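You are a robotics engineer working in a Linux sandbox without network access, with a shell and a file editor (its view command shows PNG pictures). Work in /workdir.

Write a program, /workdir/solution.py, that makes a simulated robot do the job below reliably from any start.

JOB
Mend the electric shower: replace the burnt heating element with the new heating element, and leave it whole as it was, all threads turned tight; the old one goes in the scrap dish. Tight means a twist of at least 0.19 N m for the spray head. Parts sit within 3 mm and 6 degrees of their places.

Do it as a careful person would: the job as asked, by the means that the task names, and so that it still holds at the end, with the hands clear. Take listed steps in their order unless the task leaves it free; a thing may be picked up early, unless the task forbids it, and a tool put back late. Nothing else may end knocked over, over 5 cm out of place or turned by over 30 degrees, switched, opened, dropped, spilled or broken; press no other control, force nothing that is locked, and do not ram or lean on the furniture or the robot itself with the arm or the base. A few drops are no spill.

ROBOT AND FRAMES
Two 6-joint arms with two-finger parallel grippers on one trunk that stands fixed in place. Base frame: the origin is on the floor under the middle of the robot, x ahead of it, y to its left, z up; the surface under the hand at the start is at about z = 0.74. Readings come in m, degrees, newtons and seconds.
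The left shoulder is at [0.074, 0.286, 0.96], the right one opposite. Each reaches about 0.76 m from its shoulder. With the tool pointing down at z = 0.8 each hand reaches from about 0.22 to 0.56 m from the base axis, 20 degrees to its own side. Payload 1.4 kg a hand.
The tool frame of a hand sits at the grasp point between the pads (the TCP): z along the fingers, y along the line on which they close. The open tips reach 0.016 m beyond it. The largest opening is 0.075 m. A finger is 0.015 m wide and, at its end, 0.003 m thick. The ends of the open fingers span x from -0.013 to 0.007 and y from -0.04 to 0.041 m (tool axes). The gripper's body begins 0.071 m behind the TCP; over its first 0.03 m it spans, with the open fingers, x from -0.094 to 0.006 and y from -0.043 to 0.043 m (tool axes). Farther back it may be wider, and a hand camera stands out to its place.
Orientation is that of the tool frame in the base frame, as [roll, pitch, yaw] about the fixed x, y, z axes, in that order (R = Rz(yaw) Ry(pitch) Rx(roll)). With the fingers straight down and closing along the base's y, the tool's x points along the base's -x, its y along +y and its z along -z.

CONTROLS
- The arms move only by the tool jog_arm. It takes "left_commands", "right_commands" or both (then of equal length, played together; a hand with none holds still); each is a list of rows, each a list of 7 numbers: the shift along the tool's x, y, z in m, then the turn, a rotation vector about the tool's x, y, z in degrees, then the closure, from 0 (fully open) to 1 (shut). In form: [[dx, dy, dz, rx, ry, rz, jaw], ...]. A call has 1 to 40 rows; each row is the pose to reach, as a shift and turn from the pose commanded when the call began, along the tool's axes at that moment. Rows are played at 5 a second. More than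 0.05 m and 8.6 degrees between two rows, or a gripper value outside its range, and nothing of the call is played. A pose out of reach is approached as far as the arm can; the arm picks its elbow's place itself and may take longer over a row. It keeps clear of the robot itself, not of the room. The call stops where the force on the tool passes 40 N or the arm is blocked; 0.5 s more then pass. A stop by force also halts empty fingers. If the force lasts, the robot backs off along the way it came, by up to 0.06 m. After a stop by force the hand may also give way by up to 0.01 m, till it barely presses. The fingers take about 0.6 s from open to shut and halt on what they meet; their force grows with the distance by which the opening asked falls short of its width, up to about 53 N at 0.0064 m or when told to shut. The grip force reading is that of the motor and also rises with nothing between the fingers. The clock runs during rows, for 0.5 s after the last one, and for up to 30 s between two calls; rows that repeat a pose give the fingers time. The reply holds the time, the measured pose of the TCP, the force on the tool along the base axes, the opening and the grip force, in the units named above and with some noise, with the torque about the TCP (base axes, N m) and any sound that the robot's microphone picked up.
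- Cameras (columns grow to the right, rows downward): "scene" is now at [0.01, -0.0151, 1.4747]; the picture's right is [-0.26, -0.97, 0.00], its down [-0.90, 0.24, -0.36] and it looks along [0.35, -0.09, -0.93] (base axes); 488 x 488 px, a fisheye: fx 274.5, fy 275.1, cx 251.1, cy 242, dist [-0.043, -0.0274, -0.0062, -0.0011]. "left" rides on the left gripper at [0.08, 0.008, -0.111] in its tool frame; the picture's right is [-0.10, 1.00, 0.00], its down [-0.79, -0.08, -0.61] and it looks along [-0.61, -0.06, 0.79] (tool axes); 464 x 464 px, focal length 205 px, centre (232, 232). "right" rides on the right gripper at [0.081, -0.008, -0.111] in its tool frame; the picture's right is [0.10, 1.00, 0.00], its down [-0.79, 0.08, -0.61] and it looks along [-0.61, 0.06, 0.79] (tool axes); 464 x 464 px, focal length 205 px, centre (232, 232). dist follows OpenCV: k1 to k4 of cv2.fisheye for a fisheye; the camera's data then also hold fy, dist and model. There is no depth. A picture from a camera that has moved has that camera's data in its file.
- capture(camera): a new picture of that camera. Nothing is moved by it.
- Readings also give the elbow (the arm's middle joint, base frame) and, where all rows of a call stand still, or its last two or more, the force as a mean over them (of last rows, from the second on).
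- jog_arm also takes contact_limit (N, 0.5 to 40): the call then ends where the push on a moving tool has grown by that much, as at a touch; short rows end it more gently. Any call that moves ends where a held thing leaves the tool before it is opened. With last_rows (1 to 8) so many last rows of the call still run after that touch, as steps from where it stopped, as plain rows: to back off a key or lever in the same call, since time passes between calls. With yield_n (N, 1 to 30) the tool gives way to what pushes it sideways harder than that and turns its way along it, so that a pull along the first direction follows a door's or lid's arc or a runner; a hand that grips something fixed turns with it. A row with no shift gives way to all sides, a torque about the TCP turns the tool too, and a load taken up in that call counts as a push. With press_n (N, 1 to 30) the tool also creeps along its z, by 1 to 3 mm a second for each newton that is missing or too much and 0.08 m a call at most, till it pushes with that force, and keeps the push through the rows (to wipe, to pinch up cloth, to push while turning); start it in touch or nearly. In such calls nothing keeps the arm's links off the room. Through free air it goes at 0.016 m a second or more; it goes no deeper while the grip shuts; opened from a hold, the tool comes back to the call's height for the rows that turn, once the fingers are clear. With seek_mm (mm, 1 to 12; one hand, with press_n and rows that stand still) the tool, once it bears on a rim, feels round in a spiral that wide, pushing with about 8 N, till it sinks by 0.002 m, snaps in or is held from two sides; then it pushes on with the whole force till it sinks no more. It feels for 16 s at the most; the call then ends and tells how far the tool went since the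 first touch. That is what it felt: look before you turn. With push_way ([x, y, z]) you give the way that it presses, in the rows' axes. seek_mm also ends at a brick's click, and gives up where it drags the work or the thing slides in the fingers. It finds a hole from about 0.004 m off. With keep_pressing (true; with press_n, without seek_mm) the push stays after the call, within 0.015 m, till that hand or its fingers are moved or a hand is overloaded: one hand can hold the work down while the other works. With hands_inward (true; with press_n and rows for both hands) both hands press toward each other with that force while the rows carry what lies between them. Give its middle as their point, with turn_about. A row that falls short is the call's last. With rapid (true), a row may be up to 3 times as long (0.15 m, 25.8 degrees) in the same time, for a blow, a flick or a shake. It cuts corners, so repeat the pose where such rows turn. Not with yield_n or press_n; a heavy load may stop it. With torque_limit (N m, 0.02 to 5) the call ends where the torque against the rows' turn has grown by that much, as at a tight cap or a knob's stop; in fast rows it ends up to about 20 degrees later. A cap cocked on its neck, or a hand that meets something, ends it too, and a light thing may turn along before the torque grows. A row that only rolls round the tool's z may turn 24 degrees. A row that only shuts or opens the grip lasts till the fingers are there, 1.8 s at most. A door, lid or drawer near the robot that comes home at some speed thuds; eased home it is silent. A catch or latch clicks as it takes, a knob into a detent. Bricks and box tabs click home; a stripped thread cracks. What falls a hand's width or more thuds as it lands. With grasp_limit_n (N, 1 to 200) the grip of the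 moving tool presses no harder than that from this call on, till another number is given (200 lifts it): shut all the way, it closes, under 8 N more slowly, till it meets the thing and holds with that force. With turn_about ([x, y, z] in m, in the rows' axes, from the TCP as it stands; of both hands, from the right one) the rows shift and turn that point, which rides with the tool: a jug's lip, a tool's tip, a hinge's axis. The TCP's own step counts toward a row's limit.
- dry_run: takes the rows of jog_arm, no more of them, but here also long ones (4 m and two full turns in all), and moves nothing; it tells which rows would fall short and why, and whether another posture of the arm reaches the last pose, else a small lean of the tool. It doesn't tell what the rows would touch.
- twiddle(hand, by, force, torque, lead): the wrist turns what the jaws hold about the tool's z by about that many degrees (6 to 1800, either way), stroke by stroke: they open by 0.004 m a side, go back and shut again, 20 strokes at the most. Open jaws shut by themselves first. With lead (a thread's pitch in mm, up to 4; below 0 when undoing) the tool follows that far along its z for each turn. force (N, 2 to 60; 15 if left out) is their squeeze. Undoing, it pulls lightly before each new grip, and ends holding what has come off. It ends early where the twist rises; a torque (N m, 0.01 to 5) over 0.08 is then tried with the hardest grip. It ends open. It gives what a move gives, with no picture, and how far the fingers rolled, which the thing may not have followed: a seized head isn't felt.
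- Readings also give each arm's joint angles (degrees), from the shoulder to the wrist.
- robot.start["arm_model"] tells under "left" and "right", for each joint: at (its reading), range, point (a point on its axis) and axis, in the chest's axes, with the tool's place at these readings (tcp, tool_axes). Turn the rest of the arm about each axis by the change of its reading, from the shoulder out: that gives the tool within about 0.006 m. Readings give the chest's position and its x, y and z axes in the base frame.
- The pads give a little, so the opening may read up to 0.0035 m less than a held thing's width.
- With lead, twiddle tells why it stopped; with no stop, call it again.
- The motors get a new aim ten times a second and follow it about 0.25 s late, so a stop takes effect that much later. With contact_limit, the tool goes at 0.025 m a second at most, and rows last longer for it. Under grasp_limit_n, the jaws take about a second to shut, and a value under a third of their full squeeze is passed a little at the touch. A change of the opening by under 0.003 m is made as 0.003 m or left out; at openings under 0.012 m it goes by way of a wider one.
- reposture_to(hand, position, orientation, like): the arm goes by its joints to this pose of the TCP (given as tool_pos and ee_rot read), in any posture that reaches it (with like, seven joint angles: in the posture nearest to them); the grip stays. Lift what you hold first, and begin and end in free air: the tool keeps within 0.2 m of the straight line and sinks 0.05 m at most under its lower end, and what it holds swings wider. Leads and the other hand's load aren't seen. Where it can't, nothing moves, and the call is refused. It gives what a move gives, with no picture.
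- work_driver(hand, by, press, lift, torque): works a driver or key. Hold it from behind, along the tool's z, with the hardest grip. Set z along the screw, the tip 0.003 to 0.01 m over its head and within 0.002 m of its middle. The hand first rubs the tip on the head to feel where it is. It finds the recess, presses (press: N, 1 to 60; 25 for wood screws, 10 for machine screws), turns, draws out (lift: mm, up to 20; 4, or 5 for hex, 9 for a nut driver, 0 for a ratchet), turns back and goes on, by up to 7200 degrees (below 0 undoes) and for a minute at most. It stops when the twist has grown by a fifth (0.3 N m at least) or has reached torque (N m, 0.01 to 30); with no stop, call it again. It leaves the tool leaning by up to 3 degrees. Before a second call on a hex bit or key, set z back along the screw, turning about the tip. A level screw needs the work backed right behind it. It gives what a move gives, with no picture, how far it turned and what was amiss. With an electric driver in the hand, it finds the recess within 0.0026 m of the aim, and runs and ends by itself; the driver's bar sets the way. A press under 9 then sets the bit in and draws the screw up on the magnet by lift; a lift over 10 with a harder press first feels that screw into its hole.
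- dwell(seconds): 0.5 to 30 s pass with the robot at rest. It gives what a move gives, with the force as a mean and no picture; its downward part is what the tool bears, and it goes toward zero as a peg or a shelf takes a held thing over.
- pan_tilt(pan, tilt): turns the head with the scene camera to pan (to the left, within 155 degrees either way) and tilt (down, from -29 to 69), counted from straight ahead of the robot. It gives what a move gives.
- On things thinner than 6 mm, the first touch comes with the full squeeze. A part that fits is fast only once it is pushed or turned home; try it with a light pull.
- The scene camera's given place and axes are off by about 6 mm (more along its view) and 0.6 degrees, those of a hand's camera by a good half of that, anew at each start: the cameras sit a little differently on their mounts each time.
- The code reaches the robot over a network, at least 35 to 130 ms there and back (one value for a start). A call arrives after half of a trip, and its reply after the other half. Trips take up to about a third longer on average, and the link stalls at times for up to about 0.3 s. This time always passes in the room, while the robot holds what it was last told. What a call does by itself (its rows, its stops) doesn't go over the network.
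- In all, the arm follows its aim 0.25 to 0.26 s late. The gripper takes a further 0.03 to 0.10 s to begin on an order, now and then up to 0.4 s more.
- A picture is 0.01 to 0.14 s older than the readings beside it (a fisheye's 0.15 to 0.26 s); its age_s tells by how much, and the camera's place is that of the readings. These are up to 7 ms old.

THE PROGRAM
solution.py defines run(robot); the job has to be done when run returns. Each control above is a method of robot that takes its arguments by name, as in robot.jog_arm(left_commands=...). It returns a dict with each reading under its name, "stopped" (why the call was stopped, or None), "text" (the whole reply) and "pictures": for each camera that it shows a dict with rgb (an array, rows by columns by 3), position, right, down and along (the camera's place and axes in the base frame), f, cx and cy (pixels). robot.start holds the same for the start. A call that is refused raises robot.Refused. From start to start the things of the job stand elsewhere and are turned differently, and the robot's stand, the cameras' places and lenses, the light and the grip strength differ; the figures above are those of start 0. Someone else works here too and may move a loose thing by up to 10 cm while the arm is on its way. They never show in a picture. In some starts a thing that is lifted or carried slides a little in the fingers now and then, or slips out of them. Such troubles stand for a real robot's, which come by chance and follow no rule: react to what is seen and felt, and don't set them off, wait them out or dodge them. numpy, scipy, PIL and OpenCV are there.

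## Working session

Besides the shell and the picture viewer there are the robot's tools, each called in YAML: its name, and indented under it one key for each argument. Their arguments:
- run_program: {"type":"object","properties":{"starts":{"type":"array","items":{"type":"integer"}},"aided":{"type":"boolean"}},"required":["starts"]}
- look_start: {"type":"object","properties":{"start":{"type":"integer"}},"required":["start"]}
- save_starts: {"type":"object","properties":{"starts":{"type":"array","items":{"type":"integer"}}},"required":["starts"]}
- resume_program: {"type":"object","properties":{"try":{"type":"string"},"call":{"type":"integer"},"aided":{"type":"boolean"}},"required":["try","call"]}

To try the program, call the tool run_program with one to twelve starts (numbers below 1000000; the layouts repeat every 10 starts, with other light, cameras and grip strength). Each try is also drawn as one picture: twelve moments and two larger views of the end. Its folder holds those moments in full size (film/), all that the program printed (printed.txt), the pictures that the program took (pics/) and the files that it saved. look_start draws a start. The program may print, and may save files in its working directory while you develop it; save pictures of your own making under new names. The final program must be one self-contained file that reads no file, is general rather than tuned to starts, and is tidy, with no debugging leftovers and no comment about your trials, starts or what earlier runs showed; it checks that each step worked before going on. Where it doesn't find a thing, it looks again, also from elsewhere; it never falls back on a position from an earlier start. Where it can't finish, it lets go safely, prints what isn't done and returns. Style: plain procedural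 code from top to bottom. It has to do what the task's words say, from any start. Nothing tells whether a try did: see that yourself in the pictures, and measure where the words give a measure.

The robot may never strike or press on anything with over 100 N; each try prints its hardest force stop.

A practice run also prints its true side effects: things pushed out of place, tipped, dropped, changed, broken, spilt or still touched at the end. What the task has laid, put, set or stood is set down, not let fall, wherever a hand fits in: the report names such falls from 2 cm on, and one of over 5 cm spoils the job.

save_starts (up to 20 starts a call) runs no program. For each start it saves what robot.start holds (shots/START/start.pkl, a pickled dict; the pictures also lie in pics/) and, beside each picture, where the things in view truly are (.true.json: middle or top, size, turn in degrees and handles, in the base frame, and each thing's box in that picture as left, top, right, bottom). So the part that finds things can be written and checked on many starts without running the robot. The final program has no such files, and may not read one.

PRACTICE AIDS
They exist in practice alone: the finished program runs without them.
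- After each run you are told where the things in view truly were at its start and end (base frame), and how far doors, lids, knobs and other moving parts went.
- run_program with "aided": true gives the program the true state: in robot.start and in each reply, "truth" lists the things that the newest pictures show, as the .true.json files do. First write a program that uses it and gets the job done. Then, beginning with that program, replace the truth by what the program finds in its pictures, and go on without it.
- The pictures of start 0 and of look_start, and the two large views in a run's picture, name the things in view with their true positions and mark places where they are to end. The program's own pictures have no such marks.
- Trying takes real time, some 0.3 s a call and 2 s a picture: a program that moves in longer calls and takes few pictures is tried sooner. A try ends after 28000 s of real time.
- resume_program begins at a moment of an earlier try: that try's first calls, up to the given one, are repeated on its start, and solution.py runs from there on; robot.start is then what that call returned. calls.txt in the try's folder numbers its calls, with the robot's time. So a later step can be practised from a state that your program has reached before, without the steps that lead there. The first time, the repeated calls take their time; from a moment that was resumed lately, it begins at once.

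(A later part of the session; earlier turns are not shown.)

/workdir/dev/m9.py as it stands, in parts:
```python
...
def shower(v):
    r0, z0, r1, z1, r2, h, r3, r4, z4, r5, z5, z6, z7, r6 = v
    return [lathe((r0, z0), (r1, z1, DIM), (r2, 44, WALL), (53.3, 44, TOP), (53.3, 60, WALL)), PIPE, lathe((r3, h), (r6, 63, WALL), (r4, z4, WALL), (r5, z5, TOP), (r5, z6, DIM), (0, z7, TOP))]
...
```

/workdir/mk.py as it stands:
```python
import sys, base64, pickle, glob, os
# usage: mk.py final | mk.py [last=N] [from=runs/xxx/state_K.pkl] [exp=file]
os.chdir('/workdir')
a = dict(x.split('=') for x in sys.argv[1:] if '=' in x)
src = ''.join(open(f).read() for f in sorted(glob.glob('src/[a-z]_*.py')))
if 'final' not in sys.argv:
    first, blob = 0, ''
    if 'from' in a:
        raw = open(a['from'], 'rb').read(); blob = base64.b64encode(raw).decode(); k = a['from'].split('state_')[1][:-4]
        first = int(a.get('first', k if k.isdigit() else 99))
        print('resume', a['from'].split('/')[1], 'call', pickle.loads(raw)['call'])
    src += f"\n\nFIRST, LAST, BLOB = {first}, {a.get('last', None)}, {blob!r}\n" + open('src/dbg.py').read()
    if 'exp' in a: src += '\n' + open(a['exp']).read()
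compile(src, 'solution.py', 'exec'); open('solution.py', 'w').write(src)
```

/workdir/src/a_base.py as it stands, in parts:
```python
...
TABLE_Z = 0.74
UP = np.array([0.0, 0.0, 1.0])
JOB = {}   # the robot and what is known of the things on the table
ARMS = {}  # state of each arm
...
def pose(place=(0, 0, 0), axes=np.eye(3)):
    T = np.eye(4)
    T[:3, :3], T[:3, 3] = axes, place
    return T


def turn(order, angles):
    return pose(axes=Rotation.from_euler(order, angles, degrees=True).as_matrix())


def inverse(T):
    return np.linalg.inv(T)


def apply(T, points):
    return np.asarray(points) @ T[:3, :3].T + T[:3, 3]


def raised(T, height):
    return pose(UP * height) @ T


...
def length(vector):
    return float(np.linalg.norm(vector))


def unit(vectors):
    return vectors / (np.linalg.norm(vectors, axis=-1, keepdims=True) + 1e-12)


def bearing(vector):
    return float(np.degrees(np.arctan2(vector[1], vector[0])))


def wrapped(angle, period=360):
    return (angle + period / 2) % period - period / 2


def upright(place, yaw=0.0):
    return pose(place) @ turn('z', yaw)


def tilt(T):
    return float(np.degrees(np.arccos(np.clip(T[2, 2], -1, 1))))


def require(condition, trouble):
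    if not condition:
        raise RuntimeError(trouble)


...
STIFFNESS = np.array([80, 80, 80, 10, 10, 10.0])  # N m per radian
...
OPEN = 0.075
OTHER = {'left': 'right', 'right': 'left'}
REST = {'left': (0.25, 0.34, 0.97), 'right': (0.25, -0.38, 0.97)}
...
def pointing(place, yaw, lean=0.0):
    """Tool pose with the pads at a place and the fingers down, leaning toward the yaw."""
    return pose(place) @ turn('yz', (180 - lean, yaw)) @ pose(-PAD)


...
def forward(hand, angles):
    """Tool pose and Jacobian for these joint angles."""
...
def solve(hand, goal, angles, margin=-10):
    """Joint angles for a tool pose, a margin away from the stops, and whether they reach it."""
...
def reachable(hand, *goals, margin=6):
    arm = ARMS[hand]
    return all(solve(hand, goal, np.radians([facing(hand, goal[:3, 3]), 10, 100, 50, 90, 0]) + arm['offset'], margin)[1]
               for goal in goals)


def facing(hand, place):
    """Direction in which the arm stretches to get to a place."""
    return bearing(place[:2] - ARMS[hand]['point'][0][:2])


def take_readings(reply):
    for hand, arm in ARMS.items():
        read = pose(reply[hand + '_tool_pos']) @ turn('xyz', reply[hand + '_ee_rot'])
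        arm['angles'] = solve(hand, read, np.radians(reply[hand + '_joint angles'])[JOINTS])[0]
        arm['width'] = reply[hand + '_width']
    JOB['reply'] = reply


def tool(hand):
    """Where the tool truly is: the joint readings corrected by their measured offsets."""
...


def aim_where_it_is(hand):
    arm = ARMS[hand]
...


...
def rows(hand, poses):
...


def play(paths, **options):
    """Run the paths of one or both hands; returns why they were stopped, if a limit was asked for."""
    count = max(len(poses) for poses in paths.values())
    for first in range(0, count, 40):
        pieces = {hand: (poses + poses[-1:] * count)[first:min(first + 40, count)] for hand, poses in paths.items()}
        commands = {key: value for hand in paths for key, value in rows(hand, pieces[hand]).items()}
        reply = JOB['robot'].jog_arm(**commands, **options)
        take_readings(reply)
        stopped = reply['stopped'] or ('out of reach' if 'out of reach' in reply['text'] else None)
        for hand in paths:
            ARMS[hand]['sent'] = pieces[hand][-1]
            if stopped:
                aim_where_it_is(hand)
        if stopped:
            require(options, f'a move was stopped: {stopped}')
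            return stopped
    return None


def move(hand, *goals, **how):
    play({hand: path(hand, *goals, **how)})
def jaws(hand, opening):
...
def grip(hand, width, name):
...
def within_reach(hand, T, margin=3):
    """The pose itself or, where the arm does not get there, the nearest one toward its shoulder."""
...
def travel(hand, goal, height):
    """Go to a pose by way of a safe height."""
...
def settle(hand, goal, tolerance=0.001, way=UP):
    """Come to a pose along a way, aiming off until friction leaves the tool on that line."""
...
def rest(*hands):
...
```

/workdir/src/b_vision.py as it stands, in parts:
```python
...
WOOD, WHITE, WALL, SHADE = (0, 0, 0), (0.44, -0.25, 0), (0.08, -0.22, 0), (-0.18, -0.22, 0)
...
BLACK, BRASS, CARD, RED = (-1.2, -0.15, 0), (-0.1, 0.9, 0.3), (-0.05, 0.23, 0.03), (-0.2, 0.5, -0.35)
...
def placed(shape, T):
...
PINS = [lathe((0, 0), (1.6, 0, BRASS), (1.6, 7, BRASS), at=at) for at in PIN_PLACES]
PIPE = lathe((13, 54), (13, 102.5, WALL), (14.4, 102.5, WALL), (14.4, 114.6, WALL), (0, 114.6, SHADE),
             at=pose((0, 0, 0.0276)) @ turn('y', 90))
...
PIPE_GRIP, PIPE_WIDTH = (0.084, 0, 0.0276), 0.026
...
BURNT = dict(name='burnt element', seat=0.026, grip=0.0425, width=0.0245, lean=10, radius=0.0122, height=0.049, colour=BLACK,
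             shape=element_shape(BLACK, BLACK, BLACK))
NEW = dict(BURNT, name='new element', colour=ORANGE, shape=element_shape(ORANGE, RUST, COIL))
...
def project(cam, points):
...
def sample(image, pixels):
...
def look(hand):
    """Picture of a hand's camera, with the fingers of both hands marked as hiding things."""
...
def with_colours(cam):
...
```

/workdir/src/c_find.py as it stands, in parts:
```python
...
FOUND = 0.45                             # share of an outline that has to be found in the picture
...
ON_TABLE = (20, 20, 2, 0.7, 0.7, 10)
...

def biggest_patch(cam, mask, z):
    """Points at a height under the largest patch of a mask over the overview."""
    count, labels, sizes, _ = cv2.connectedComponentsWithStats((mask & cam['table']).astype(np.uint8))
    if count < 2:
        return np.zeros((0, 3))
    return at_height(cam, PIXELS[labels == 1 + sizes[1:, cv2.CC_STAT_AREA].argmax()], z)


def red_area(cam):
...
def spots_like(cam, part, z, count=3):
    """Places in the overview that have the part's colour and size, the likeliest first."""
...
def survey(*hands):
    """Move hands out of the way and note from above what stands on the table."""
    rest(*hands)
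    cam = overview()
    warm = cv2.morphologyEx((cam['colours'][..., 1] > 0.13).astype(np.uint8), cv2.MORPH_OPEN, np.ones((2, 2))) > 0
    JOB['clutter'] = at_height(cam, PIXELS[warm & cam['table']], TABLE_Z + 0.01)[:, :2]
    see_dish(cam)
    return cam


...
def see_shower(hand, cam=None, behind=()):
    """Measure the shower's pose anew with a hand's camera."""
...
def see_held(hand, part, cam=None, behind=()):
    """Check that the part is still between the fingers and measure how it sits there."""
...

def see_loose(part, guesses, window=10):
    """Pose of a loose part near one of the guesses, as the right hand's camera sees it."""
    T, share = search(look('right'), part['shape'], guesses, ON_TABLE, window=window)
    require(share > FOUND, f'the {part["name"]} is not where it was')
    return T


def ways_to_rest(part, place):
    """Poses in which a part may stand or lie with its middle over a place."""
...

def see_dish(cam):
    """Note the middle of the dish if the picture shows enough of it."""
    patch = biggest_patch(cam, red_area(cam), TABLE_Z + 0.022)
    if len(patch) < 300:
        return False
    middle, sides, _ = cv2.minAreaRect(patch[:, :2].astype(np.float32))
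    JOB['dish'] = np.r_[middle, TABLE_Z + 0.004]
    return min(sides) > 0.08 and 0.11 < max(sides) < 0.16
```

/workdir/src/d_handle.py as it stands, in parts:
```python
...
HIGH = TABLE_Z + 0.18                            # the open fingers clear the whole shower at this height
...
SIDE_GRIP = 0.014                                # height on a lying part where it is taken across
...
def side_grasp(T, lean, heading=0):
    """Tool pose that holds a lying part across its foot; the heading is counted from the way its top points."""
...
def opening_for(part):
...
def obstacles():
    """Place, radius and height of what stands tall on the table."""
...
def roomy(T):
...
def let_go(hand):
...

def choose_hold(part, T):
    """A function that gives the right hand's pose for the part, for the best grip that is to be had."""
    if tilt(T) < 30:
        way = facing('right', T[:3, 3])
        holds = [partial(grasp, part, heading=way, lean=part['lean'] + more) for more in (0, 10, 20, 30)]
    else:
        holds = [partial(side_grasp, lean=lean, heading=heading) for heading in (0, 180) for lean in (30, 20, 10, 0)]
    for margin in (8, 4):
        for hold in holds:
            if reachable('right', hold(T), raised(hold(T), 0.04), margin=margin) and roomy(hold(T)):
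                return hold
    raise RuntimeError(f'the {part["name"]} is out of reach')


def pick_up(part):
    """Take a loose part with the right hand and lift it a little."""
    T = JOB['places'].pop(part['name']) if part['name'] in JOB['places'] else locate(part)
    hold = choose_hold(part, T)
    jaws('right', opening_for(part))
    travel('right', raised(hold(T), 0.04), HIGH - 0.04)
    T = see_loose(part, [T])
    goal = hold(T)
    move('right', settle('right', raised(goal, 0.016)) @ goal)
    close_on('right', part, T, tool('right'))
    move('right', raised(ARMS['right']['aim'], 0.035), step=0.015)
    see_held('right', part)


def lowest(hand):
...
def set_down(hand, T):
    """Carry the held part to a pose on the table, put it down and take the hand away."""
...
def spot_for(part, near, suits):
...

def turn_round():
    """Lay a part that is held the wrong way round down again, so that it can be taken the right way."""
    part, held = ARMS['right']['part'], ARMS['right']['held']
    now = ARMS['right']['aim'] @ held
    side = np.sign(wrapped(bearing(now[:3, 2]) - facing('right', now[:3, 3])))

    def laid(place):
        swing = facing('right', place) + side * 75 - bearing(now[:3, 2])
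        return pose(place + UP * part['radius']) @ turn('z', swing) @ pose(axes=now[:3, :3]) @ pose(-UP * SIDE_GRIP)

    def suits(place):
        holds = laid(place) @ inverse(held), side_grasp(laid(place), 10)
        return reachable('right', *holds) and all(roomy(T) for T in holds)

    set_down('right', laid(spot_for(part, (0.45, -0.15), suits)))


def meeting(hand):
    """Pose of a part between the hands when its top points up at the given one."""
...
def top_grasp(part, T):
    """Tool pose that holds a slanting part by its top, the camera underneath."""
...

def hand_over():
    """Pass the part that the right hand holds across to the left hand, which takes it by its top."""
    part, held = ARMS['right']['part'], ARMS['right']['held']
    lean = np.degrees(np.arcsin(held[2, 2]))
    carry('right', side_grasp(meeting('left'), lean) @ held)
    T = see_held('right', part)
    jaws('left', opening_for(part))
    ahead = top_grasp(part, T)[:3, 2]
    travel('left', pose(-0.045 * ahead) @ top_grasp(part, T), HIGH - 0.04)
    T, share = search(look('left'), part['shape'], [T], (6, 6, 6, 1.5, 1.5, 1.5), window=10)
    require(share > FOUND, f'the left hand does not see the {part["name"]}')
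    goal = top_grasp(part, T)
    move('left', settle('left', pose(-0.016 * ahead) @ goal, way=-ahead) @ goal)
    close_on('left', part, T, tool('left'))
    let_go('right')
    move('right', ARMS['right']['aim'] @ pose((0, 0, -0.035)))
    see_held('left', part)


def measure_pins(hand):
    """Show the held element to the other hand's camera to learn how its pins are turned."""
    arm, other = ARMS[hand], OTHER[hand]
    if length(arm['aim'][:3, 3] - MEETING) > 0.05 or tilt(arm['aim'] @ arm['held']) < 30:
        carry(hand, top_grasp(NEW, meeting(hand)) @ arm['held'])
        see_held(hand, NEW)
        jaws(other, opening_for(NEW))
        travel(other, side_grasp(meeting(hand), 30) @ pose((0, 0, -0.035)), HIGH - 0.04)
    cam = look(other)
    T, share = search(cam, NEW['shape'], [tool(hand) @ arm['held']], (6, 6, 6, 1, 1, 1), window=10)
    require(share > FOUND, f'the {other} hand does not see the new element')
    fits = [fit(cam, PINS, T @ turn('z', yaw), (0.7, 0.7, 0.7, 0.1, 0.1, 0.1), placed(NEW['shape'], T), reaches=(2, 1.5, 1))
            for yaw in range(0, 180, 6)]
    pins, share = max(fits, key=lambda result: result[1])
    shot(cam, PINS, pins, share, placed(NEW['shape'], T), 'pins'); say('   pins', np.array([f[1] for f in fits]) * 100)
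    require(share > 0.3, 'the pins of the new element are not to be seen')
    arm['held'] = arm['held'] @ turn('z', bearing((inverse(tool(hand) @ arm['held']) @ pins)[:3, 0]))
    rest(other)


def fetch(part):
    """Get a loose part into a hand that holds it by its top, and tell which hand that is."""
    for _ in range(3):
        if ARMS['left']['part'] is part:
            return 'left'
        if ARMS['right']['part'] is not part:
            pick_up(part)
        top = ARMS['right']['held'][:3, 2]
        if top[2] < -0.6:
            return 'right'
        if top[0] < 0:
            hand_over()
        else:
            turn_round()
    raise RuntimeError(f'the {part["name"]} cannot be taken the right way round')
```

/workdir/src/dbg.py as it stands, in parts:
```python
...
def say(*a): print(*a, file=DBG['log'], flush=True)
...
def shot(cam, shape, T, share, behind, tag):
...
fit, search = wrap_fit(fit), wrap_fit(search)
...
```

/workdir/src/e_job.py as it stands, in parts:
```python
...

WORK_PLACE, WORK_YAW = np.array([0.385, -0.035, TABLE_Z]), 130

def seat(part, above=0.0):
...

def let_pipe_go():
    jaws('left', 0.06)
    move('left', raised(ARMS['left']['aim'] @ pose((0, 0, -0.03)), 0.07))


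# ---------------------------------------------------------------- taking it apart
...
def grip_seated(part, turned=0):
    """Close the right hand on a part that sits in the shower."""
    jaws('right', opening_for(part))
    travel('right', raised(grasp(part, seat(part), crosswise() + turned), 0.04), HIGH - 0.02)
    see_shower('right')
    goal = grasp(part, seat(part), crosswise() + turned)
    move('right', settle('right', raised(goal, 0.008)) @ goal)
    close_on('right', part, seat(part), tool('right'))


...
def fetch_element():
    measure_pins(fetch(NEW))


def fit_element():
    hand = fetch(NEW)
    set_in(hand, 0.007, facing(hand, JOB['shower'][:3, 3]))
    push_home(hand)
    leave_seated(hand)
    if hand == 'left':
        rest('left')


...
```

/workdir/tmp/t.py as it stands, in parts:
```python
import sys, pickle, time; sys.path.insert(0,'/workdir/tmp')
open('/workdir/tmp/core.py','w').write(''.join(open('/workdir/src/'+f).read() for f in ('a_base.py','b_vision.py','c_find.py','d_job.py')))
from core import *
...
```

View /workdir/tmp/m.png

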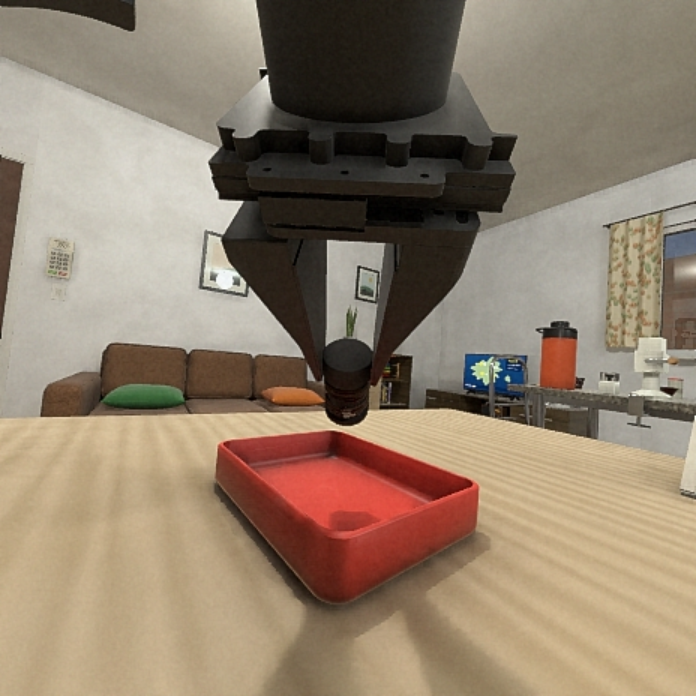

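```bash
cd /workdir && cat > ed.py <<'E'
import re
def sub(f, a, b):
    f = '/workdir/src/' + f; s = open(f).read(); assert s.count(a) == 1, (f, a, s.count(a)); open(f, 'w').write(s.replace(a, b))
def put(f, name, text):
    """replace the top-level function name by text ('' deletes it)"""
    f = '/workdir/src/' + f; s = open(f).read()
    m = re.search(r'^def ' + name + r'\(.*?(?=^\S|\Z)', s, re.S | re.M); assert m, name
    tail = s[m.end():]
    open(f, 'w').write(s[:m.start()] + (text.strip('\n') + ('\n\n\n' if tail else '\n') if text else '') + tail)
E
python3 - <<'E'
from ed import *
sub('a_base.py', """        reply = JOB['robot'].jog_arm(**commands, **options)
        take_readings(reply)
        stopped = reply['stopped'] or ('out of reach' if 'out of reach' in reply['text'] else None)
        for hand in paths:
            ARMS[hand]['sent'] = pieces[hand][-1]
            if stopped:
                aim_where_it_is(hand)
        if stopped:
""", """        for hand in paths:
            ARMS[hand]['sent'] = pieces[hand][-1]
        take_readings(JOB['robot'].jog_arm(**commands, **options))
        stopped = JOB['reply']['stopped'] or ('out of reach' if 'out of reach' in JOB['reply']['text'] else None)
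        if stopped:
            for hand in paths:
                aim_where_it_is(hand)
""")
E
cat > tmp/x_dry.py <<'E'
def experiment():
    rest('left', 'right')
    import re
    for place in ((0.357, -0.06), (0.385, -0.035)):
        for yaw in (130, 120, 110, 100, 90):
            out = []
            for lean in (50, 45):
                T = upright(np.r_[place, TABLE_Z], yaw) @ pointing(PIPE_GRIP, 180, lean)
                arm = ARMS['left']
                q, ok = solve('left', T, np.radians([-50, 10, 100, 50, 90, 0]))
                Fs = list(range(0, 42, 2))
                poses = [forward('left', q - arm['offset'] + np.array([0, 0, -F]) @ forward('left', q)[1][:3] / STIFFNESS)[0] for F in Fs]
                t = JOB['robot'].dry_run(**rows('left', [raised(poses[0], 0.1)] + poses))['text']
                m = re.search(r'rows? (\d+)', t)
                out.append((lean, ok, Fs[int(m.group(1)) - 2] if 'short' in t else 'all', t[40:100] if 'short' in t else ''))
            print(place, yaw, np.degrees(q).round(), out)
E
python3 mk.py from=runs/018_start6/state_7.pkl first=99 exp=tmp/x_dry.py
```

```text
resume 018_start6 call 123
```

resume_program:
  try: "018_start6"
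  call: 123

```text
start 6: the program ran to its end; ended at 203 s after 22 calls; force stops 0; side effects: none; picture: runs/020_start6/film.png
truly, at the start (base frame, m): electric shower middle [0.502, 0.048, 0.77], turned -88.0 degrees; new heating element middle [0.549, -0.175, 0.752], turned 57.0 degrees; spray head middle [0.502, 0.03, 0.822], turned -88.0 degrees; scrap dish top [0.475, 0.285, 0.744], turned -84.0 degrees; card holder middle [0.443, -0.194, 0.747], turned -93.0 degrees; scrap dish middle [0.475, 0.285, 0.752], turned -84.0 degrees
truly, at the end (base frame, m): electric shower middle [0.351, -0.043, 0.77], turned -52.0 degrees; baffle plate middle [0.246, -0.407, 0.752], turned -119.0 degrees; new heating element middle [0.549, -0.175, 0.752], turned 57.0 degrees; heating chamber middle [0.36, -0.35, 0.768], turned -101.0 degrees; spray head middle [0.262, -0.259, 0.776], turned -88.0 degrees; burnt heating element middle [0.362, -0.057, 0.791], turned -52.0 degrees; scrap dish top [0.475, 0.285, 0.744], turned -84.0 degrees; scrap dish middle [0.475, 0.285, 0.752], turned -84.0 degrees; card holder middle [0.443, -0.194, 0.747], turned -93.0 degrees
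(0.357, -0.06) 130 [ 51.  24. 145. -33.  91.   1.] [(50, True, 18, '13, 14, 15, 16, 17, 18, 19, 20, 21, 22 (row 11: the arm woul'), (45, True, 14, '1, 12, 13, 14, 15, 16, 17, 18, 19, 20, 21, 22 (row 9: the ar')]
(0.357, -0.06) 120 [ 45.  24. 143. -31.  79. -11.] [(50, True, 24, '16, 17, 18, 19, 20, 21, 22 (row 14: the arm would meet the r'), (45, True, 26, '17, 18, 19, 20, 21, 22 (row 15: the arm would meet the robot')]
(0.357, -0.06) 110 [ 39.  25. 139. -25.  69. -23.] [(50, True, 36, "22 (row 20: the arm would meet the robot's body; short by 0."), (45, True, 38, "row 21: the arm would meet the robot's body; short by 0.004 ")]
(0.357, -0.06) 100 [ 35.  28. 133. -16.  60. -36.] [(50, True, 'all', ''), (45, True, 'all', '')]
(0.357, -0.06) 90 [ 31.  31. 124.  -3.  53. -49.] [(50, True, 'all', ''), (45, True, 'all', '')]
(0.385, -0.035) 130 [ 43.  24. 144. -33.  85.  -5.] [(50, True, 22, '15, 16, 17, 18, 19, 20, 21, 22 (row 13: the arm would meet t'), (45, True, 22, '15, 16, 17, 18, 19, 20, 21, 22 (row 13: the arm would meet t')]
(0.385, -0.035) 120 [ 37.  25. 142. -29.  74. -16.] [(50, True, 30, "19, 20, 21, 22 (row 17: the arm would meet the robot's body;"), (45, True, 32, "20, 21, 22 (row 18: the arm would meet the robot's body; sho")]
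(0.385, -0.035) 110 [ 32.  26. 137. -21.  64. -29.] [(50, True, 'all', ''), (45, True, 'all', '')]
(0.385, -0.035) 100 [ 28.  29. 129. -10.  56. -42.] [(50, True, 'all', ''), (45, True, 'all', '')]
(0.385, -0.035) 90 [ 26.  33. 119.   4.  50. -56.] [(50, True, 'all', ''), (45, True, 'all', '')]
```

```bash
cd /workdir && python3 - <<'E'
from ed import *
sub('e_job.py', "TABLE_Z]), 130", "TABLE_Z]), 105")
put('c_find.py', 'biggest_patch', '')
put('c_find.py', 'see_dish', '''
def see_dish(cam):
    """Note the middle of the dish, where both its foot and its rim look red; tells whether all of it was seen."""
    grid = np.stack(np.meshgrid(np.arange(0.15, 0.75, 0.003), np.arange(-0.5, 0.55, 0.003), [TABLE_Z]), axis=-1)[:, :, 0]
    red = np.pad(red_area(cam)[1:-1, 1:-1], 1).astype(np.uint8)
    inside = sample(red, project(cam, grid + UP * 0.003)) & sample(red, project(cam, grid + UP * 0.022))
    count, labels, sizes, _ = cv2.connectedComponentsWithStats(inside)
    if count < 2 or sizes[1:, cv2.CC_STAT_AREA].max() < 400:
        return False
    middle, sides, _ = cv2.minAreaRect(grid[labels == 1 + sizes[1:, cv2.CC_STAT_AREA].argmax()][:, :2].astype(np.float32))
    JOB['dish'] = np.r_[middle, TABLE_Z + 0.004]
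    say('   dish', JOB['dish'] * 1000, np.array(sides) * 1000)
    return min(sides) > 0.075 and max(sides) > 0.105
''')
put('c_find.py', 'see_loose', '''
def see_loose(hand, part, guesses, window=10):
    """Pose of a loose part near one of the guesses."""
    T, share = search(look(hand), part['shape'], guesses, ON_TABLE, window=window)
    require(share > FOUND, f'the {part["name"]} is not where it was')
    return T
''')
put('c_find.py', 'locate', '''
def nearer_hand(place):
    return 'left' if place[1] > 0.03 else 'right'


def locate(part):
    """Pose of a loose part: each place that has its colour from above is looked at from close by."""
    for spot in spots_like(survey('left', 'right'), part, TABLE_Z + 0.025):
        hand = nearer_hand(spot)
        rest(OTHER[hand])
        travel(hand, within_reach(hand, pointing(spot + UP * 0.11, facing(hand, spot), 15)), HIGH)
        T, share = search(look(hand), part['shape'], ways_to_rest(part, spot), ON_TABLE, window=22)
        if share > FOUND:
            return T
    raise RuntimeError(f'the {part["name"]} is not to be found')
''')
put('d_handle.py', 'choose_hold', '''
def choose_hold(hand, part, T):
    """The best grip that is to be had on a loose part, as a function from the part's pose to the tool's."""
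    if tilt(T) < 30:
        holds = [partial(grasp, part, heading=facing(hand, T[:3, 3]), lean=part['lean'] + more) for more in (0, 10, 20, 30)]
    else:
        holds = [partial(side_grasp, lean=lean, heading=heading) for heading in (0, 180) for lean in (30, 20, 10, 0)]
    for margin in (8, 4):
        for hold in holds:
            if reachable(hand, hold(T), raised(hold(T), 0.04), margin=margin) and roomy(hold(T)):
                return hold
    raise RuntimeError(f'the {part["name"]} is out of reach')
''')
put('d_handle.py', 'pick_up', '''
def pick_up(part):
    """Take a loose part with the nearer hand and lift it a little."""
    T = JOB['places'].pop(part['name']) if part['name'] in JOB['places'] else locate(part)
    hand = nearer_hand(T[:3, 3])
    hold = choose_hold(hand, part, T)
    jaws(hand, opening_for(part))
    travel(hand, raised(hold(T), 0.04), HIGH - 0.04)
    T = see_loose(hand, part, [T])
    move(hand, settle(hand, raised(hold(T), 0.016)) @ hold(T))
    close_on(hand, part, T)
    move(hand, raised(ARMS[hand]['aim'], 0.035), step=0.015)
    see_held(hand, part)
''')
put('d_handle.py', 'close_on', '''
def close_on(hand, part, T):
    grip(hand, part['width'], part['name'])
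    ARMS[hand].update(part=part, held=inverse(tool(hand)) @ T)


def holder_of(part):
    return next((hand for hand in OTHER if ARMS[hand]['part'] is part), None)


def by_its_top(hand):
    return ARMS[hand]['held'][2, 2] < -0.6
''')
sub('e_job.py', "close_on('right', part, seat(part), tool('right'))", "close_on('right', part, seat(part))")
put('d_handle.py', 'turn_round', '''
def turn_round(hand):
    """Lay a part that is held the wrong way round down again, so that it can be taken the right way."""
    part, held = ARMS[hand]['part'], ARMS[hand]['held']
    now = ARMS[hand]['aim'] @ held
    side = np.sign(wrapped(bearing(now[:3, 2]) - facing(hand, now[:3, 3])))

    def laid(place):
        swing = facing(hand, place) + side * 75 - bearing(now[:3, 2])
        return pose(place + UP * part['radius']) @ turn('z', swing) @ pose(axes=now[:3, :3]) @ pose(-UP * SIDE_GRIP)

    def suits(place):
        holds = laid(place) @ inverse(held), side_grasp(laid(place), 10)
        return nearer_hand(place) == hand and reachable(hand, *holds) and all(roomy(T) for T in holds)

    set_down(hand, laid(spot_for(part, (0.45, REST[hand][1] / 2), suits)))
''')
put('d_handle.py', 'hand_over', '''
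def meet(giver):
    """Hold the part out to the other hand and see it from there; returns that hand's grip and the part's pose."""
    taker, part, held = OTHER[giver], ARMS[giver]['part'], ARMS[giver]['held']
    if by_its_top(giver):
        goal, hold = top_grasp(part, meeting(giver)), partial(side_grasp, lean=30)
    else:
        goal, hold = side_grasp(meeting(taker), np.degrees(np.arcsin(held[2, 2]))), partial(top_grasp, part)
    carry(giver, goal @ held)
    T = see_held(giver, part)
    jaws(taker, opening_for(part))
    travel(taker, hold(T) @ pose((0, 0, -0.04)), HIGH - 0.04)
    cam = look(taker)
    T, share = search(cam, part['shape'], [T], (6, 6, 6, 1, 1, 1), window=10)
    require(share > FOUND, f'the {taker} hand does not see the {part["name"]}')
    return hold(T), T, cam


def hand_over(giver):
    """Pass a part to the other hand: held across, it is taken by its top, and the other way round."""
    taker, part = OTHER[giver], ARMS[giver]['part']
    goal, T, _ = meet(giver)
    move(taker, settle(taker, goal @ pose((0, 0, -0.016)), way=-goal[:3, 2]) @ goal)
    close_on(taker, part, T)
    let_go(giver)
    move(giver, ARMS[giver]['aim'] @ pose((0, 0, -0.04)))
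    see_held(taker, part)
''')
put('d_handle.py', 'measure_pins', '''
def measure_pins(hand):
    """Show the held element to the other hand's camera to learn how its pins are turned."""
    _, T, cam = meet(hand)
    fits = [fit(cam, PINS, T @ turn('z', yaw), (0.7, 0.7, 0.7, 0.1, 0.1, 0.1), placed(NEW['shape'], T), reaches=(2, 1.5, 1))
            for yaw in range(0, 180, 6)]
    pins, share = max(fits, key=lambda result: result[1])
    shot(cam, PINS, pins, share, placed(NEW['shape'], T), 'pins'); say('   pins', np.array([f[1] for f in fits]) * 100)
    require(share > 0.3, 'the pins of the new element are not to be seen')
    arm = ARMS[hand]
    arm['held'] = arm['held'] @ turn('z', bearing((inverse(tool(hand) @ arm['held']) @ pins)[:3, 0]))
''')
put('d_handle.py', 'fetch', '''
def fetch(part):
    """Get a loose part into a hand that holds it by its top, and tell which hand that is."""
    for _ in range(6):
        hand = holder_of(part)
        if hand is None:
            pick_up(part)
        elif by_its_top(hand):
            return hand
        elif ARMS[hand]['held'][0, 2] < 0:
            hand_over(hand)
        else:
            turn_round(hand)
    raise RuntimeError(f'the {part["name"]} cannot be taken the right way round')
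''')
put('e_job.py', 'scrap', '''
def over_dish(hand):
    """Pose, as flat as the hand can make it, in which the held element touches the floor of the dish."""
    held, way = ARMS[hand]['held'], facing(hand, JOB['dish'])
    for lean in sorted(range(0, 51, 5), key=lambda lean: abs((pointing((0, 0, 0), way, lean) @ held)[2, 2]))[:4]:
        T = pointing((0, 0, 0), way, lean) @ held
        back = -0.02 * unit(T[:3, 2] * (1, 1, 0))
        T = pose(JOB['dish'] + back + UP * (T[2, 3] - lowest(BURNT, T)), T[:3, :3])
        if reachable(hand, T @ inverse(held), raised(T, 0.04) @ inverse(held), margin=4):
            return T
    return None


def scrap():
    """Lay the burnt element in the dish."""
    hand = holder_of(BURNT)
    survey(OTHER[hand])
    require('dish' in JOB, 'the dish is not to be seen')
    if over_dish(hand) is None:
        hand_over(hand)
        rest(hand)
        hand = OTHER[hand]
    for _ in range(3):
        dish, way = JOB['dish'], facing(hand, JOB['dish'])
        stand = within_reach(hand, pointing(apply(upright(dish, way), (-0.03, 0, 0.115)), way, 40))
        carry(hand, stand @ ARMS[hand]['held'])
        cam = look(hand)
        see_held(hand, BURNT, cam)
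        if see_dish(with_colours(cam)) and length(JOB['dish'] - dish) < 0.03:
            break
    T = over_dish(hand)
    require(T is not None, 'the dish is out of reach')
    goal = T @ inverse(ARMS[hand]['held'])
    move(hand, raised(goal, 0.04), goal, step=0.01)
    let_go(hand)
    move(hand, raised(goal @ pose((0, 0, -0.03)), 0.02), stand)
    see_loose(hand, BURNT, ways_to_rest(BURNT, JOB['dish'])[1:10], window=22)
    rest(hand)
''')
put('d_handle.py', 'lowest', '''
def lowest(part, T):
    """Height of the lowest point of a part in a pose."""
    return T[2, 3] + min(0, T[2, 2] * part['height']) - part['radius'] * np.hypot(T[0, 2], T[1, 2])
''')
put('d_handle.py', 'carry', '''
def carry(hand, T):
    """Bring the held part to a pose, no higher than it takes to pass over what stands on the way."""
    part, held = ARMS[hand]['part'], ARMS[hand]['held']
    now, floor = ARMS[hand]['aim'] @ held, TABLE_Z + 0.035
    line = np.linspace(now[:2, 3], T[:2, 3], 30)
    for place, radius, height in obstacles():
        if np.linalg.norm(line - place[:2], axis=1).min() < radius + part['radius'] + 0.03:
            floor = max(floor, TABLE_Z + height + 0.012)
    stations = [within_reach(hand, raised(end, floor - lowest(part, end)) @ inverse(held))
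                for end in (now, T) if lowest(part, end) < floor]
    move(hand, *stations, T @ inverse(held), step=0.02)
''')
sub('e_job.py', """    measure_pins(fetch(NEW))
""", """    hand = fetch(NEW)
    measure_pins(hand)
    rest(OTHER[hand])
""")
E
python3 mk.py
```

```text
(no output)
```

run_program:
  starts: [0,6,1]
  aided: true

```text
start 0: the program ran to its end; ended at 53 s after 40 calls; force stops 0; side effects: none; picture: runs/021_start0/film.png
truly, at the start (base frame, m): electric shower middle [0.537, -0.132, 0.77], turned -80.0 degrees; new heating element middle [0.512, -0.335, 0.771], turned -67.0 degrees; spray head middle [0.54, -0.15, 0.822], turned -80.0 degrees; scrap dish top [0.483, 0.173, 0.744], turned -76.0 degrees; card holder middle [0.512, -0.335, 0.747], turned -67.0 degrees; scrap dish middle [0.483, 0.173, 0.752], turned -76.0 degrees
truly, at the end (base frame, m): electric shower middle [0.385, -0.029, 0.77], turned -75.0 degrees; spray head middle [0.389, -0.046, 0.822], turned -75.0 degrees; scrap dish top [0.483, 0.173, 0.744], turned -76.0 degrees; scrap dish middle [0.483, 0.173, 0.752], turned -76.0 degrees; card holder middle [0.512, -0.335, 0.747], turned -67.0 degrees
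truly, parts that move: kitchen light switch slides from 0 (shut) to 4 (open) mm: -0 at the start, -0 to -0 on the way, -0 at the end
Traceback (most recent call last):
  File "solution.py", line 1070, in take_off_head
    hold_pipe()
    ~~~~~~~~~^^
  File "solution.py", line 997, in hold_pipe
    see_shower('left')
    ~~~~~~~~~~^^^^^^^^
  File "solution.py", line 617, in see_shower
    require(share > FOUND, f'the {hand} hand does not see the shower where it was')
    ~~~~~~~^^^^^^^^^^^^^^^^^^^^^^^^^^^^^^^^^^^^^^^^^^^^^^^^^^^^^^^^^^^^^^^^^^^^^^^^
  File "solution.py", line 79, in require
    raise RuntimeError(trouble)
RuntimeError: the left hand does not see the shower where it was

start 6: the program ran to its end; ended at 51 s after 40 calls; force stops 0; side effects: none; picture: runs/021_start6/film.png
truly, at the start (base frame, m): electric shower middle [0.502, 0.048, 0.77], turned -88.0 degrees; new heating element middle [0.549, -0.175, 0.752], turned 57.0 degrees; spray head middle [0.502, 0.03, 0.822], turned -88.0 degrees; scrap dish top [0.475, 0.285, 0.744], turned -84.0 degrees; card holder middle [0.443, -0.194, 0.747], turned -93.0 degrees; scrap dish middle [0.475, 0.285, 0.752], turned -84.0 degrees
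truly, at the end (base frame, m): electric shower middle [0.375, -0.042, 0.77], turned -77.0 degrees; new heating element middle [0.549, -0.175, 0.752], turned 57.0 degrees; spray head middle [0.379, -0.059, 0.822], turned -77.0 degrees; card holder middle [0.443, -0.194, 0.747], turned -93.0 degrees; scrap dish middle [0.475, 0.285, 0.752], turned -84.0 degrees
Traceback (most recent call last):
  File "solution.py", line 1070, in take_off_head
    hold_pipe()
    ~~~~~~~~~^^
  File "solution.py", line 997, in hold_pipe
    see_shower('left')
    ~~~~~~~~~~^^^^^^^^
  File "solution.py", line 617, in see_shower
    require(share > FOUND, f'the {hand} hand does not see the shower where it was')
    ~~~~~~~^^^^^^^^^^^^^^^^^^^^^^^^^^^^^^^^^^^^^^^^^^^^^^^^^^^^^^^^^^^^^^^^^^^^^^^^
  File "solution.py", line 79, in require
    raise RuntimeError(trouble)
RuntimeError: the left hand does not see the shower where it was

start 1: the program ran to its end; ended at 51 s after 40 calls; force stops 0; side effects: none; picture: runs/021_start1/film.png
truly, at the start (base frame, m): electric shower middle [0.499, -0.131, 0.77], turned -97.0 degrees; new heating element middle [0.526, -0.285, 0.752], turned -91.0 degrees; spray head middle [0.497, -0.148, 0.822], turned -97.0 degrees; scrap dish top [0.508, 0.172, 0.744], turned -88.0 degrees; card holder middle [0.457, -0.311, 0.747], turned -88.0 degrees; scrap dish middle [0.508, 0.172, 0.752], turned -88.0 degrees
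truly, at the end (base frame, m): electric shower middle [0.394, -0.022, 0.77], turned -75.0 degrees; new heating element middle [0.526, -0.285, 0.752], turned -91.0 degrees; spray head middle [0.399, -0.039, 0.822], turned -75.0 degrees; scrap dish top [0.508, 0.172, 0.744], turned -88.0 degrees; scrap dish middle [0.508, 0.172, 0.752], turned -88.0 degrees; card holder middle [0.457, -0.311, 0.747], turned -88.0 degrees
Traceback (most recent call last):
  File "solution.py", line 1070, in take_off_head
    hold_pipe()
    ~~~~~~~~~^^
  File "solution.py", line 997, in hold_pipe
    see_shower('left')
    ~~~~~~~~~~^^^^^^^^
  File "solution.py", line 617, in see_shower
    require(share > FOUND, f'the {hand} hand does not see the shower where it was')
    ~~~~~~~^^^^^^^^^^^^^^^^^^^^^^^^^^^^^^^^^^^^^^^^^^^^^^^^^^^^^^^^^^^^^^^^^^^^^^^^
  File "solution.py", line 79, in require
    raise RuntimeError(trouble)
RuntimeError: the left hand does not see the shower where it was
```

```bash
cd /workdir && cat > vs.py <<'E'
import sys, glob, cv2, numpy as np
# usage: vs.py run [1-5,9 | -3 (last three)] [run2 sel ...]
fs = []
for r, sel in zip(sys.argv[1::2], sys.argv[2::2]):
    for run in sorted(glob.glob(f'/workdir/runs/{r}*')):
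        all_ = sorted(glob.glob(run + '/v*.jpg'))
        if sel == 'all': fs += all_
        elif sel[0] == '-': fs += all_[int(sel):]
        else:
            want = [k for x in sel.split(',') for k in (range(int(x.split('-')[0]), int(x.split('-')[-1]) + 1))]
            fs += [f for f in all_ if int(f[-7:-4]) in want]
ims = [cv2.imread(f) for f in fs]; cols = len(ims) if len(ims) < 4 else 3 if len(ims) in (5, 6, 9) else 4 if len(ims) <= 16 else 6
while len(ims) % cols: ims.append(ims[0] * 0)
im = np.vstack([np.hstack(ims[i:i + cols]) for i in range(0, len(ims), cols)])
if cols == 6: im = cv2.resize(im, None, fx=0.72, fy=0.72, interpolation=cv2.INTER_AREA)
cv2.imwrite('/workdir/tmp/m.png', im)
E
grep -h "^v\|dish \[.*\] \[" runs/021*/log.txt | grep -v "^==" | cut -c1-130 | grep -v spot_sh; python3 vs.py 021 -2
```

```text
   dish [483.7 182.7 744. ] [ 99.7 131. ]
v4 find_shower/learn_arm share 0.81 [ 548.7 -150.7  744.3] yaw103.4 tilt[-2.3  2.4]
v5 find_shower/learn_arm share 0.81 [ 533.8 -142.3  739.5] yaw101.7 tilt[0.3 0. ]
v6 find_shower/learn_arm share 0.76 [ 539.9 -141.6  742.5] yaw100.8 tilt[-0.6 -0.1]
v7 find_shower/learn_arm share 0.79 [ 533.6 -142.2  738.8] yaw100.6 tilt[-0.2 -0.4]
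v8 bring_closer/carry_shower/see_shower share 0.70 [ 534.3 -140.5  741.3] yaw100.3 tilt[-0.1 -0.1]
v9 bring_closer/carry_shower/see_shower share 0.67 [381.4 -37.8 742.7] yaw105.5 tilt[-0.  -0.4]
v10 learn_left_arm/learn_arm share 0.67 [386.2 -27.2 733.7] yaw105.6 tilt[ 2.  -1.7]
v11 learn_left_arm/learn_arm share 0.61 [381.6 -36.6 737.4] yaw105.4 tilt[ 1.  -0.2]
v12 learn_left_arm/learn_arm share 0.57 [382.5 -40.2 734.8] yaw105.1 tilt[0.3 0.4]
v13 take_off_head/hold_pipe/see_shower share 0.33 [382.5 -43.7 739.3] yaw104.3 tilt[2.  0.6]
   dish [501. 169. 744.] [ 96. 126.]
v4 find_shower/learn_arm share 0.77 [ 511.  -136.4  753.3] yaw85.2 tilt[-4.2 -1.1]
v5 find_shower/learn_arm share 0.73 [ 482.3 -150.8  739.6] yaw83.9 tilt[0.1 0. ]
v6 find_shower/learn_arm share 0.68 [ 482.4 -149.3  742.4] yaw84.2 tilt[-0.5  0.2]
v7 find_shower/learn_arm share 0.73 [ 481.3 -151.1  738.9] yaw82.6 tilt[-0.4 -0.4]
v8 bring_closer/carry_shower/see_shower share 0.65 [ 481.2 -148.8  740.6] yaw83.6 tilt[-0.1 -0. ]
v9 bring_closer/carry_shower/see_shower share 0.55 [381.8 -38.6 742.1] yaw105.3 tilt[-0.  -0.4]
v10 learn_left_arm/learn_arm share 0.70 [394.8 -38.4 743.6] yaw105.0 tilt[0.3 1. ]
v11 learn_left_arm/learn_arm share 0.64 [381.1 -36.8 737.1] yaw104.9 tilt[ 1.  -0.1]
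v12 learn_left_arm/learn_arm share 0.56 [379.2 -39.7 737.9] yaw103.1 tilt[0.4 1.1]
v13 take_off_head/hold_pipe/see_shower share 0.34 [379.5 -38.1 735.3] yaw103.4 tilt[0.4 0.3]
   dish [469.3 299.9 744. ] [101.5 131.9]
v4 find_shower/learn_arm share 0.82 [496.1  10.9 732.8] yaw91.0 tilt[2.1 2.6]
v5 find_shower/learn_arm share 0.81 [504.5  40.  739.9] yaw92.4 tilt[0.  0.5]
v6 find_shower/learn_arm share 0.73 [501.8  47.5 739.9] yaw94.5 tilt[ 0.  -0.3]
v7 find_shower/learn_arm share 0.79 [501.8  43.5 739.6] yaw93.6 tilt[-0.1 -0.4]
v8 bring_closer/carry_shower/see_shower share 0.66 [502.6  45.7 742.9] yaw94.3 tilt[-0.1  0.1]
v9 bring_closer/carry_shower/see_shower share 0.63 [379.9 -50.8 739.3] yaw105.3 tilt[0.2 0.1]
v10 learn_left_arm/learn_arm share 0.73 [385.5 -67.4 750.8] yaw103.3 tilt[-2.2  0.8]
v11 learn_left_arm/learn_arm share 0.68 [380.  -50.9 739.9] yaw105.2 tilt[0.2 0.6]
v12 learn_left_arm/learn_arm share 0.66 [380.9 -52.6 740.7] yaw106.2 tilt[0.  0.7]
v13 take_off_head/hold_pipe/see_shower share 0.37 [374.6 -53.8 734.5] yaw106.1 tilt[ 0.6 -0.4]
```

View /workdir/tmp/m.png

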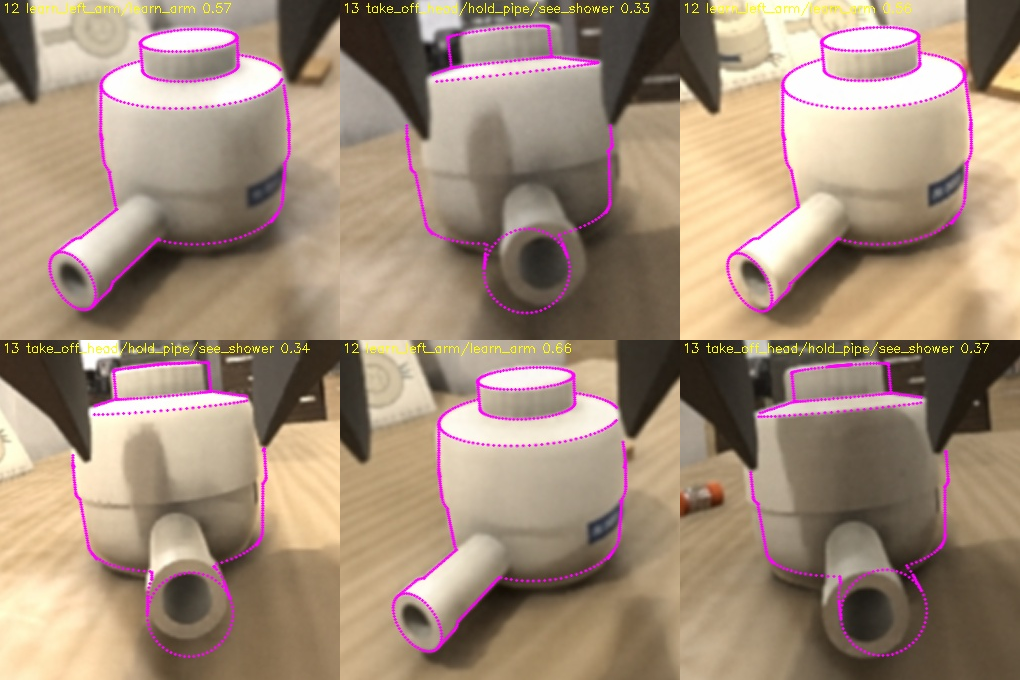

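```bash
cd /workdir && python3 - <<'E'
from ed import *
sub('b_vision.py', "(14.4, 114.6, WALL), (0, 114.6, SHADE),", "(14.4, 114.6, WALL), (8, 114.6, SHADE), (0, 114.6, BLACK),")
put('e_job.py', 'hold_pipe', '''
def watch_shower():
    """Bring the open left hand to a stand above the pipe from which its camera sees all of the shower."""
    jaws('left', OPEN)
    travel('left', JOB['shower'] @ pointing((0.135, 0, 0.125), 180, 42), HIGH - 0.04)


def hold_pipe():
    """Steady the shower with the left hand."""
    watch_shower()
    goal = see_shower('left') @ pointing(PIPE_GRIP, 180, 50)
    jaws('left', 0.055)
    move('left', settle('left', raised(goal, 0.008), 0.0015) @ goal)
    grip('left', PIPE_WIDTH, 'pipe')
''')
put('e_job.py', 'let_pipe_go', '''
def let_pipe_go():
    move('left', raised(ARMS['left']['aim'], 0.003))
    watch_shower()
''')
E
python3 mk.py
```

```text
(no output)
```

run_program:
  starts: [0,6,1]
  aided: true

```text
start 0: the program ran to its end; ended at 250 s after 167 calls; force stops 0; side effects: wj element is still touched; picture: runs/022_start0/film.png
truly, at the start (base frame, m): electric shower middle [0.537, -0.132, 0.77], turned -80.0 degrees; new heating element middle [0.512, -0.335, 0.771], turned -67.0 degrees; spray head middle [0.54, -0.15, 0.822], turned -80.0 degrees; scrap dish top [0.483, 0.173, 0.744], turned -76.0 degrees; card holder middle [0.512, -0.335, 0.747], turned -67.0 degrees; scrap dish middle [0.483, 0.173, 0.752], turned -76.0 degrees
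truly, at the end (base frame, m): electric shower middle [0.373, -0.027, 0.77], turned -66.0 degrees; baffle plate middle [0.311, -0.407, 0.752], turned -113.0 degrees; new heating element middle [0.457, -0.02, 0.865], turned 14.0 degrees; heating chamber middle [0.271, -0.113, 0.768], turned -54.0 degrees; spray head middle [0.28, -0.255, 0.776], turned -29.0 degrees; burnt heating element middle [0.491, 0.185, 0.757], turned -43.0 degrees; scrap dish top [0.483, 0.173, 0.744], turned -76.0 degrees; scrap dish middle [0.483, 0.173, 0.752], turned -76.0 degrees; card holder middle [0.508, -0.336, 0.747], turned -67.0 degrees; leaflet middle [0.805, -0.071, 0.873], turned -96.0 degrees
truly, parts that move: kitchen light switch slides from 0 (shut) to 4 (open) mm: -0 at the start, -0 to -0 on the way, -0 at the end
Traceback (most recent call last):
  File "solution.py", line 888, in measure_pins
    _, T, cam = meet(hand)
                ~~~~^^^^^^
  File "solution.py", line 866, in meet
    T = see_held(giver, part)
  File "solution.py", line 627, in see_held
    require(share > FOUND, f'the {part["name"]} is not to be seen between the fingers')
    ~~~~~~~^^^^^^^^^^^^^^^^^^^^^^^^^^^^^^^^^^^^^^^^^^^^^^^^^^^^^^^^^^^^^^^^^^^^^^^^^^^^
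  File "solution.py", line 79, in require
    raise RuntimeError(trouble)
RuntimeError: the new element is not to be seen between the fingers

start 6: the program ran to its end; ended at 231 s after 159 calls; force stops 0; side effects: wj element old is still touched; picture: runs/022_start6/film.png
truly, at the start (base frame, m): electric shower middle [0.502, 0.048, 0.77], turned -88.0 degrees; new heating element middle [0.549, -0.175, 0.752], turned 57.0 degrees; spray head middle [0.502, 0.03, 0.822], turned -88.0 degrees; scrap dish top [0.475, 0.285, 0.744], turned -84.0 degrees; card holder middle [0.443, -0.194, 0.747], turned -93.0 degrees; scrap dish middle [0.475, 0.285, 0.752], turned -84.0 degrees
truly, at the end (base frame, m): electric shower middle [0.372, -0.038, 0.77], turned -79.0 degrees; baffle plate middle [0.287, -0.409, 0.752], turned -114.0 degrees; new heating element middle [0.549, -0.175, 0.752], turned 57.0 degrees; heating chamber middle [0.247, -0.114, 0.768], turned -48.0 degrees; spray head middle [0.263, -0.256, 0.776], turned -30.0 degrees; burnt heating element middle [0.447, -0.02, 0.864], turned -2.0 degrees; scrap dish top [0.475, 0.285, 0.744], turned -84.0 degrees; card holder middle [0.443, -0.194, 0.747], turned -93.0 degrees; scrap dish middle [0.475, 0.285, 0.752], turned -84.0 degrees; leaflet middle [0.817, -0.025, 0.873], turned -94.0 degrees
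Traceback (most recent call last):
  File "solution.py", line 878, in hand_over
    goal, T, _ = meet(giver)
                 ~~~~^^^^^^^
  File "solution.py", line 866, in meet
    T = see_held(giver, part)
  File "solution.py", line 627, in see_held
    require(share > FOUND, f'the {part["name"]} is not to be seen between the fingers')
    ~~~~~~~^^^^^^^^^^^^^^^^^^^^^^^^^^^^^^^^^^^^^^^^^^^^^^^^^^^^^^^^^^^^^^^^^^^^^^^^^^^^
  File "solution.py", line 79, in require
    raise RuntimeError(trouble)
RuntimeError: the burnt element is not to be seen between the fingers

start 1: the program ran to its end; ended at 264 s after 182 calls; force stops 0; side effects: wj element is still touched; picture: runs/022_start1/film.png
truly, at the start (base frame, m): electric shower middle [0.499, -0.131, 0.77], turned -97.0 degrees; new heating element middle [0.526, -0.285, 0.752], turned -91.0 degrees; spray head middle [0.497, -0.148, 0.822], turned -97.0 degrees; scrap dish top [0.508, 0.172, 0.744], turned -88.0 degrees; card holder middle [0.457, -0.311, 0.747], turned -88.0 degrees; scrap dish middle [0.508, 0.172, 0.752], turned -88.0 degrees
truly, at the end (base frame, m): electric shower middle [0.378, -0.02, 0.77], turned -62.0 degrees; baffle plate middle [0.324, -0.401, 0.752], turned -112.0 degrees; new heating element middle [0.469, 0.008, 0.859], turned -83.0 degrees; heating chamber middle [0.285, -0.108, 0.768], turned -47.0 degrees; spray head middle [0.293, -0.248, 0.776], turned -29.0 degrees; burnt heating element middle [0.516, 0.181, 0.757], turned -45.0 degrees; scrap dish top [0.508, 0.172, 0.744], turned -88.0 degrees; scrap dish middle [0.508, 0.172, 0.752], turned -88.0 degrees; card holder middle [0.457, -0.311, 0.747], turned -88.0 degrees; leaflet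 middle [0.805, -0.145, 0.873], turned -96.0 degrees
truly, parts that move: kitchen light switch slides from 0 (shut) to 4 (open) mm: -0 at the start, -0 to -0 on the way, -0 at the end
Traceback (most recent call last):
  File "solution.py", line 237, in travel
    move(hand, *stations, goal, step=0.035)
    ~~~~^^^^^^^^^^^^^^^^^^^^^^^^^^^^^^^^^^^
  File "solution.py", line 214, in move
    play({hand: path(hand, *goals, **how)})
                ~~~~^^^^^^^^^^^^^^^^^^^^^
  File "solution.py", line 185, in path
    require(reached, f'a place is out of reach of the {hand} hand')
    ~~~~~~~^^^^^^^^^^^^^^^^^^^^^^^^^^^^^^^^^^^^^^^^^^^^^^^^^^^^^^^^
  File "solution.py", line 79, in require
    raise RuntimeError(trouble)
RuntimeError: a place is out of reach of the left hand
```

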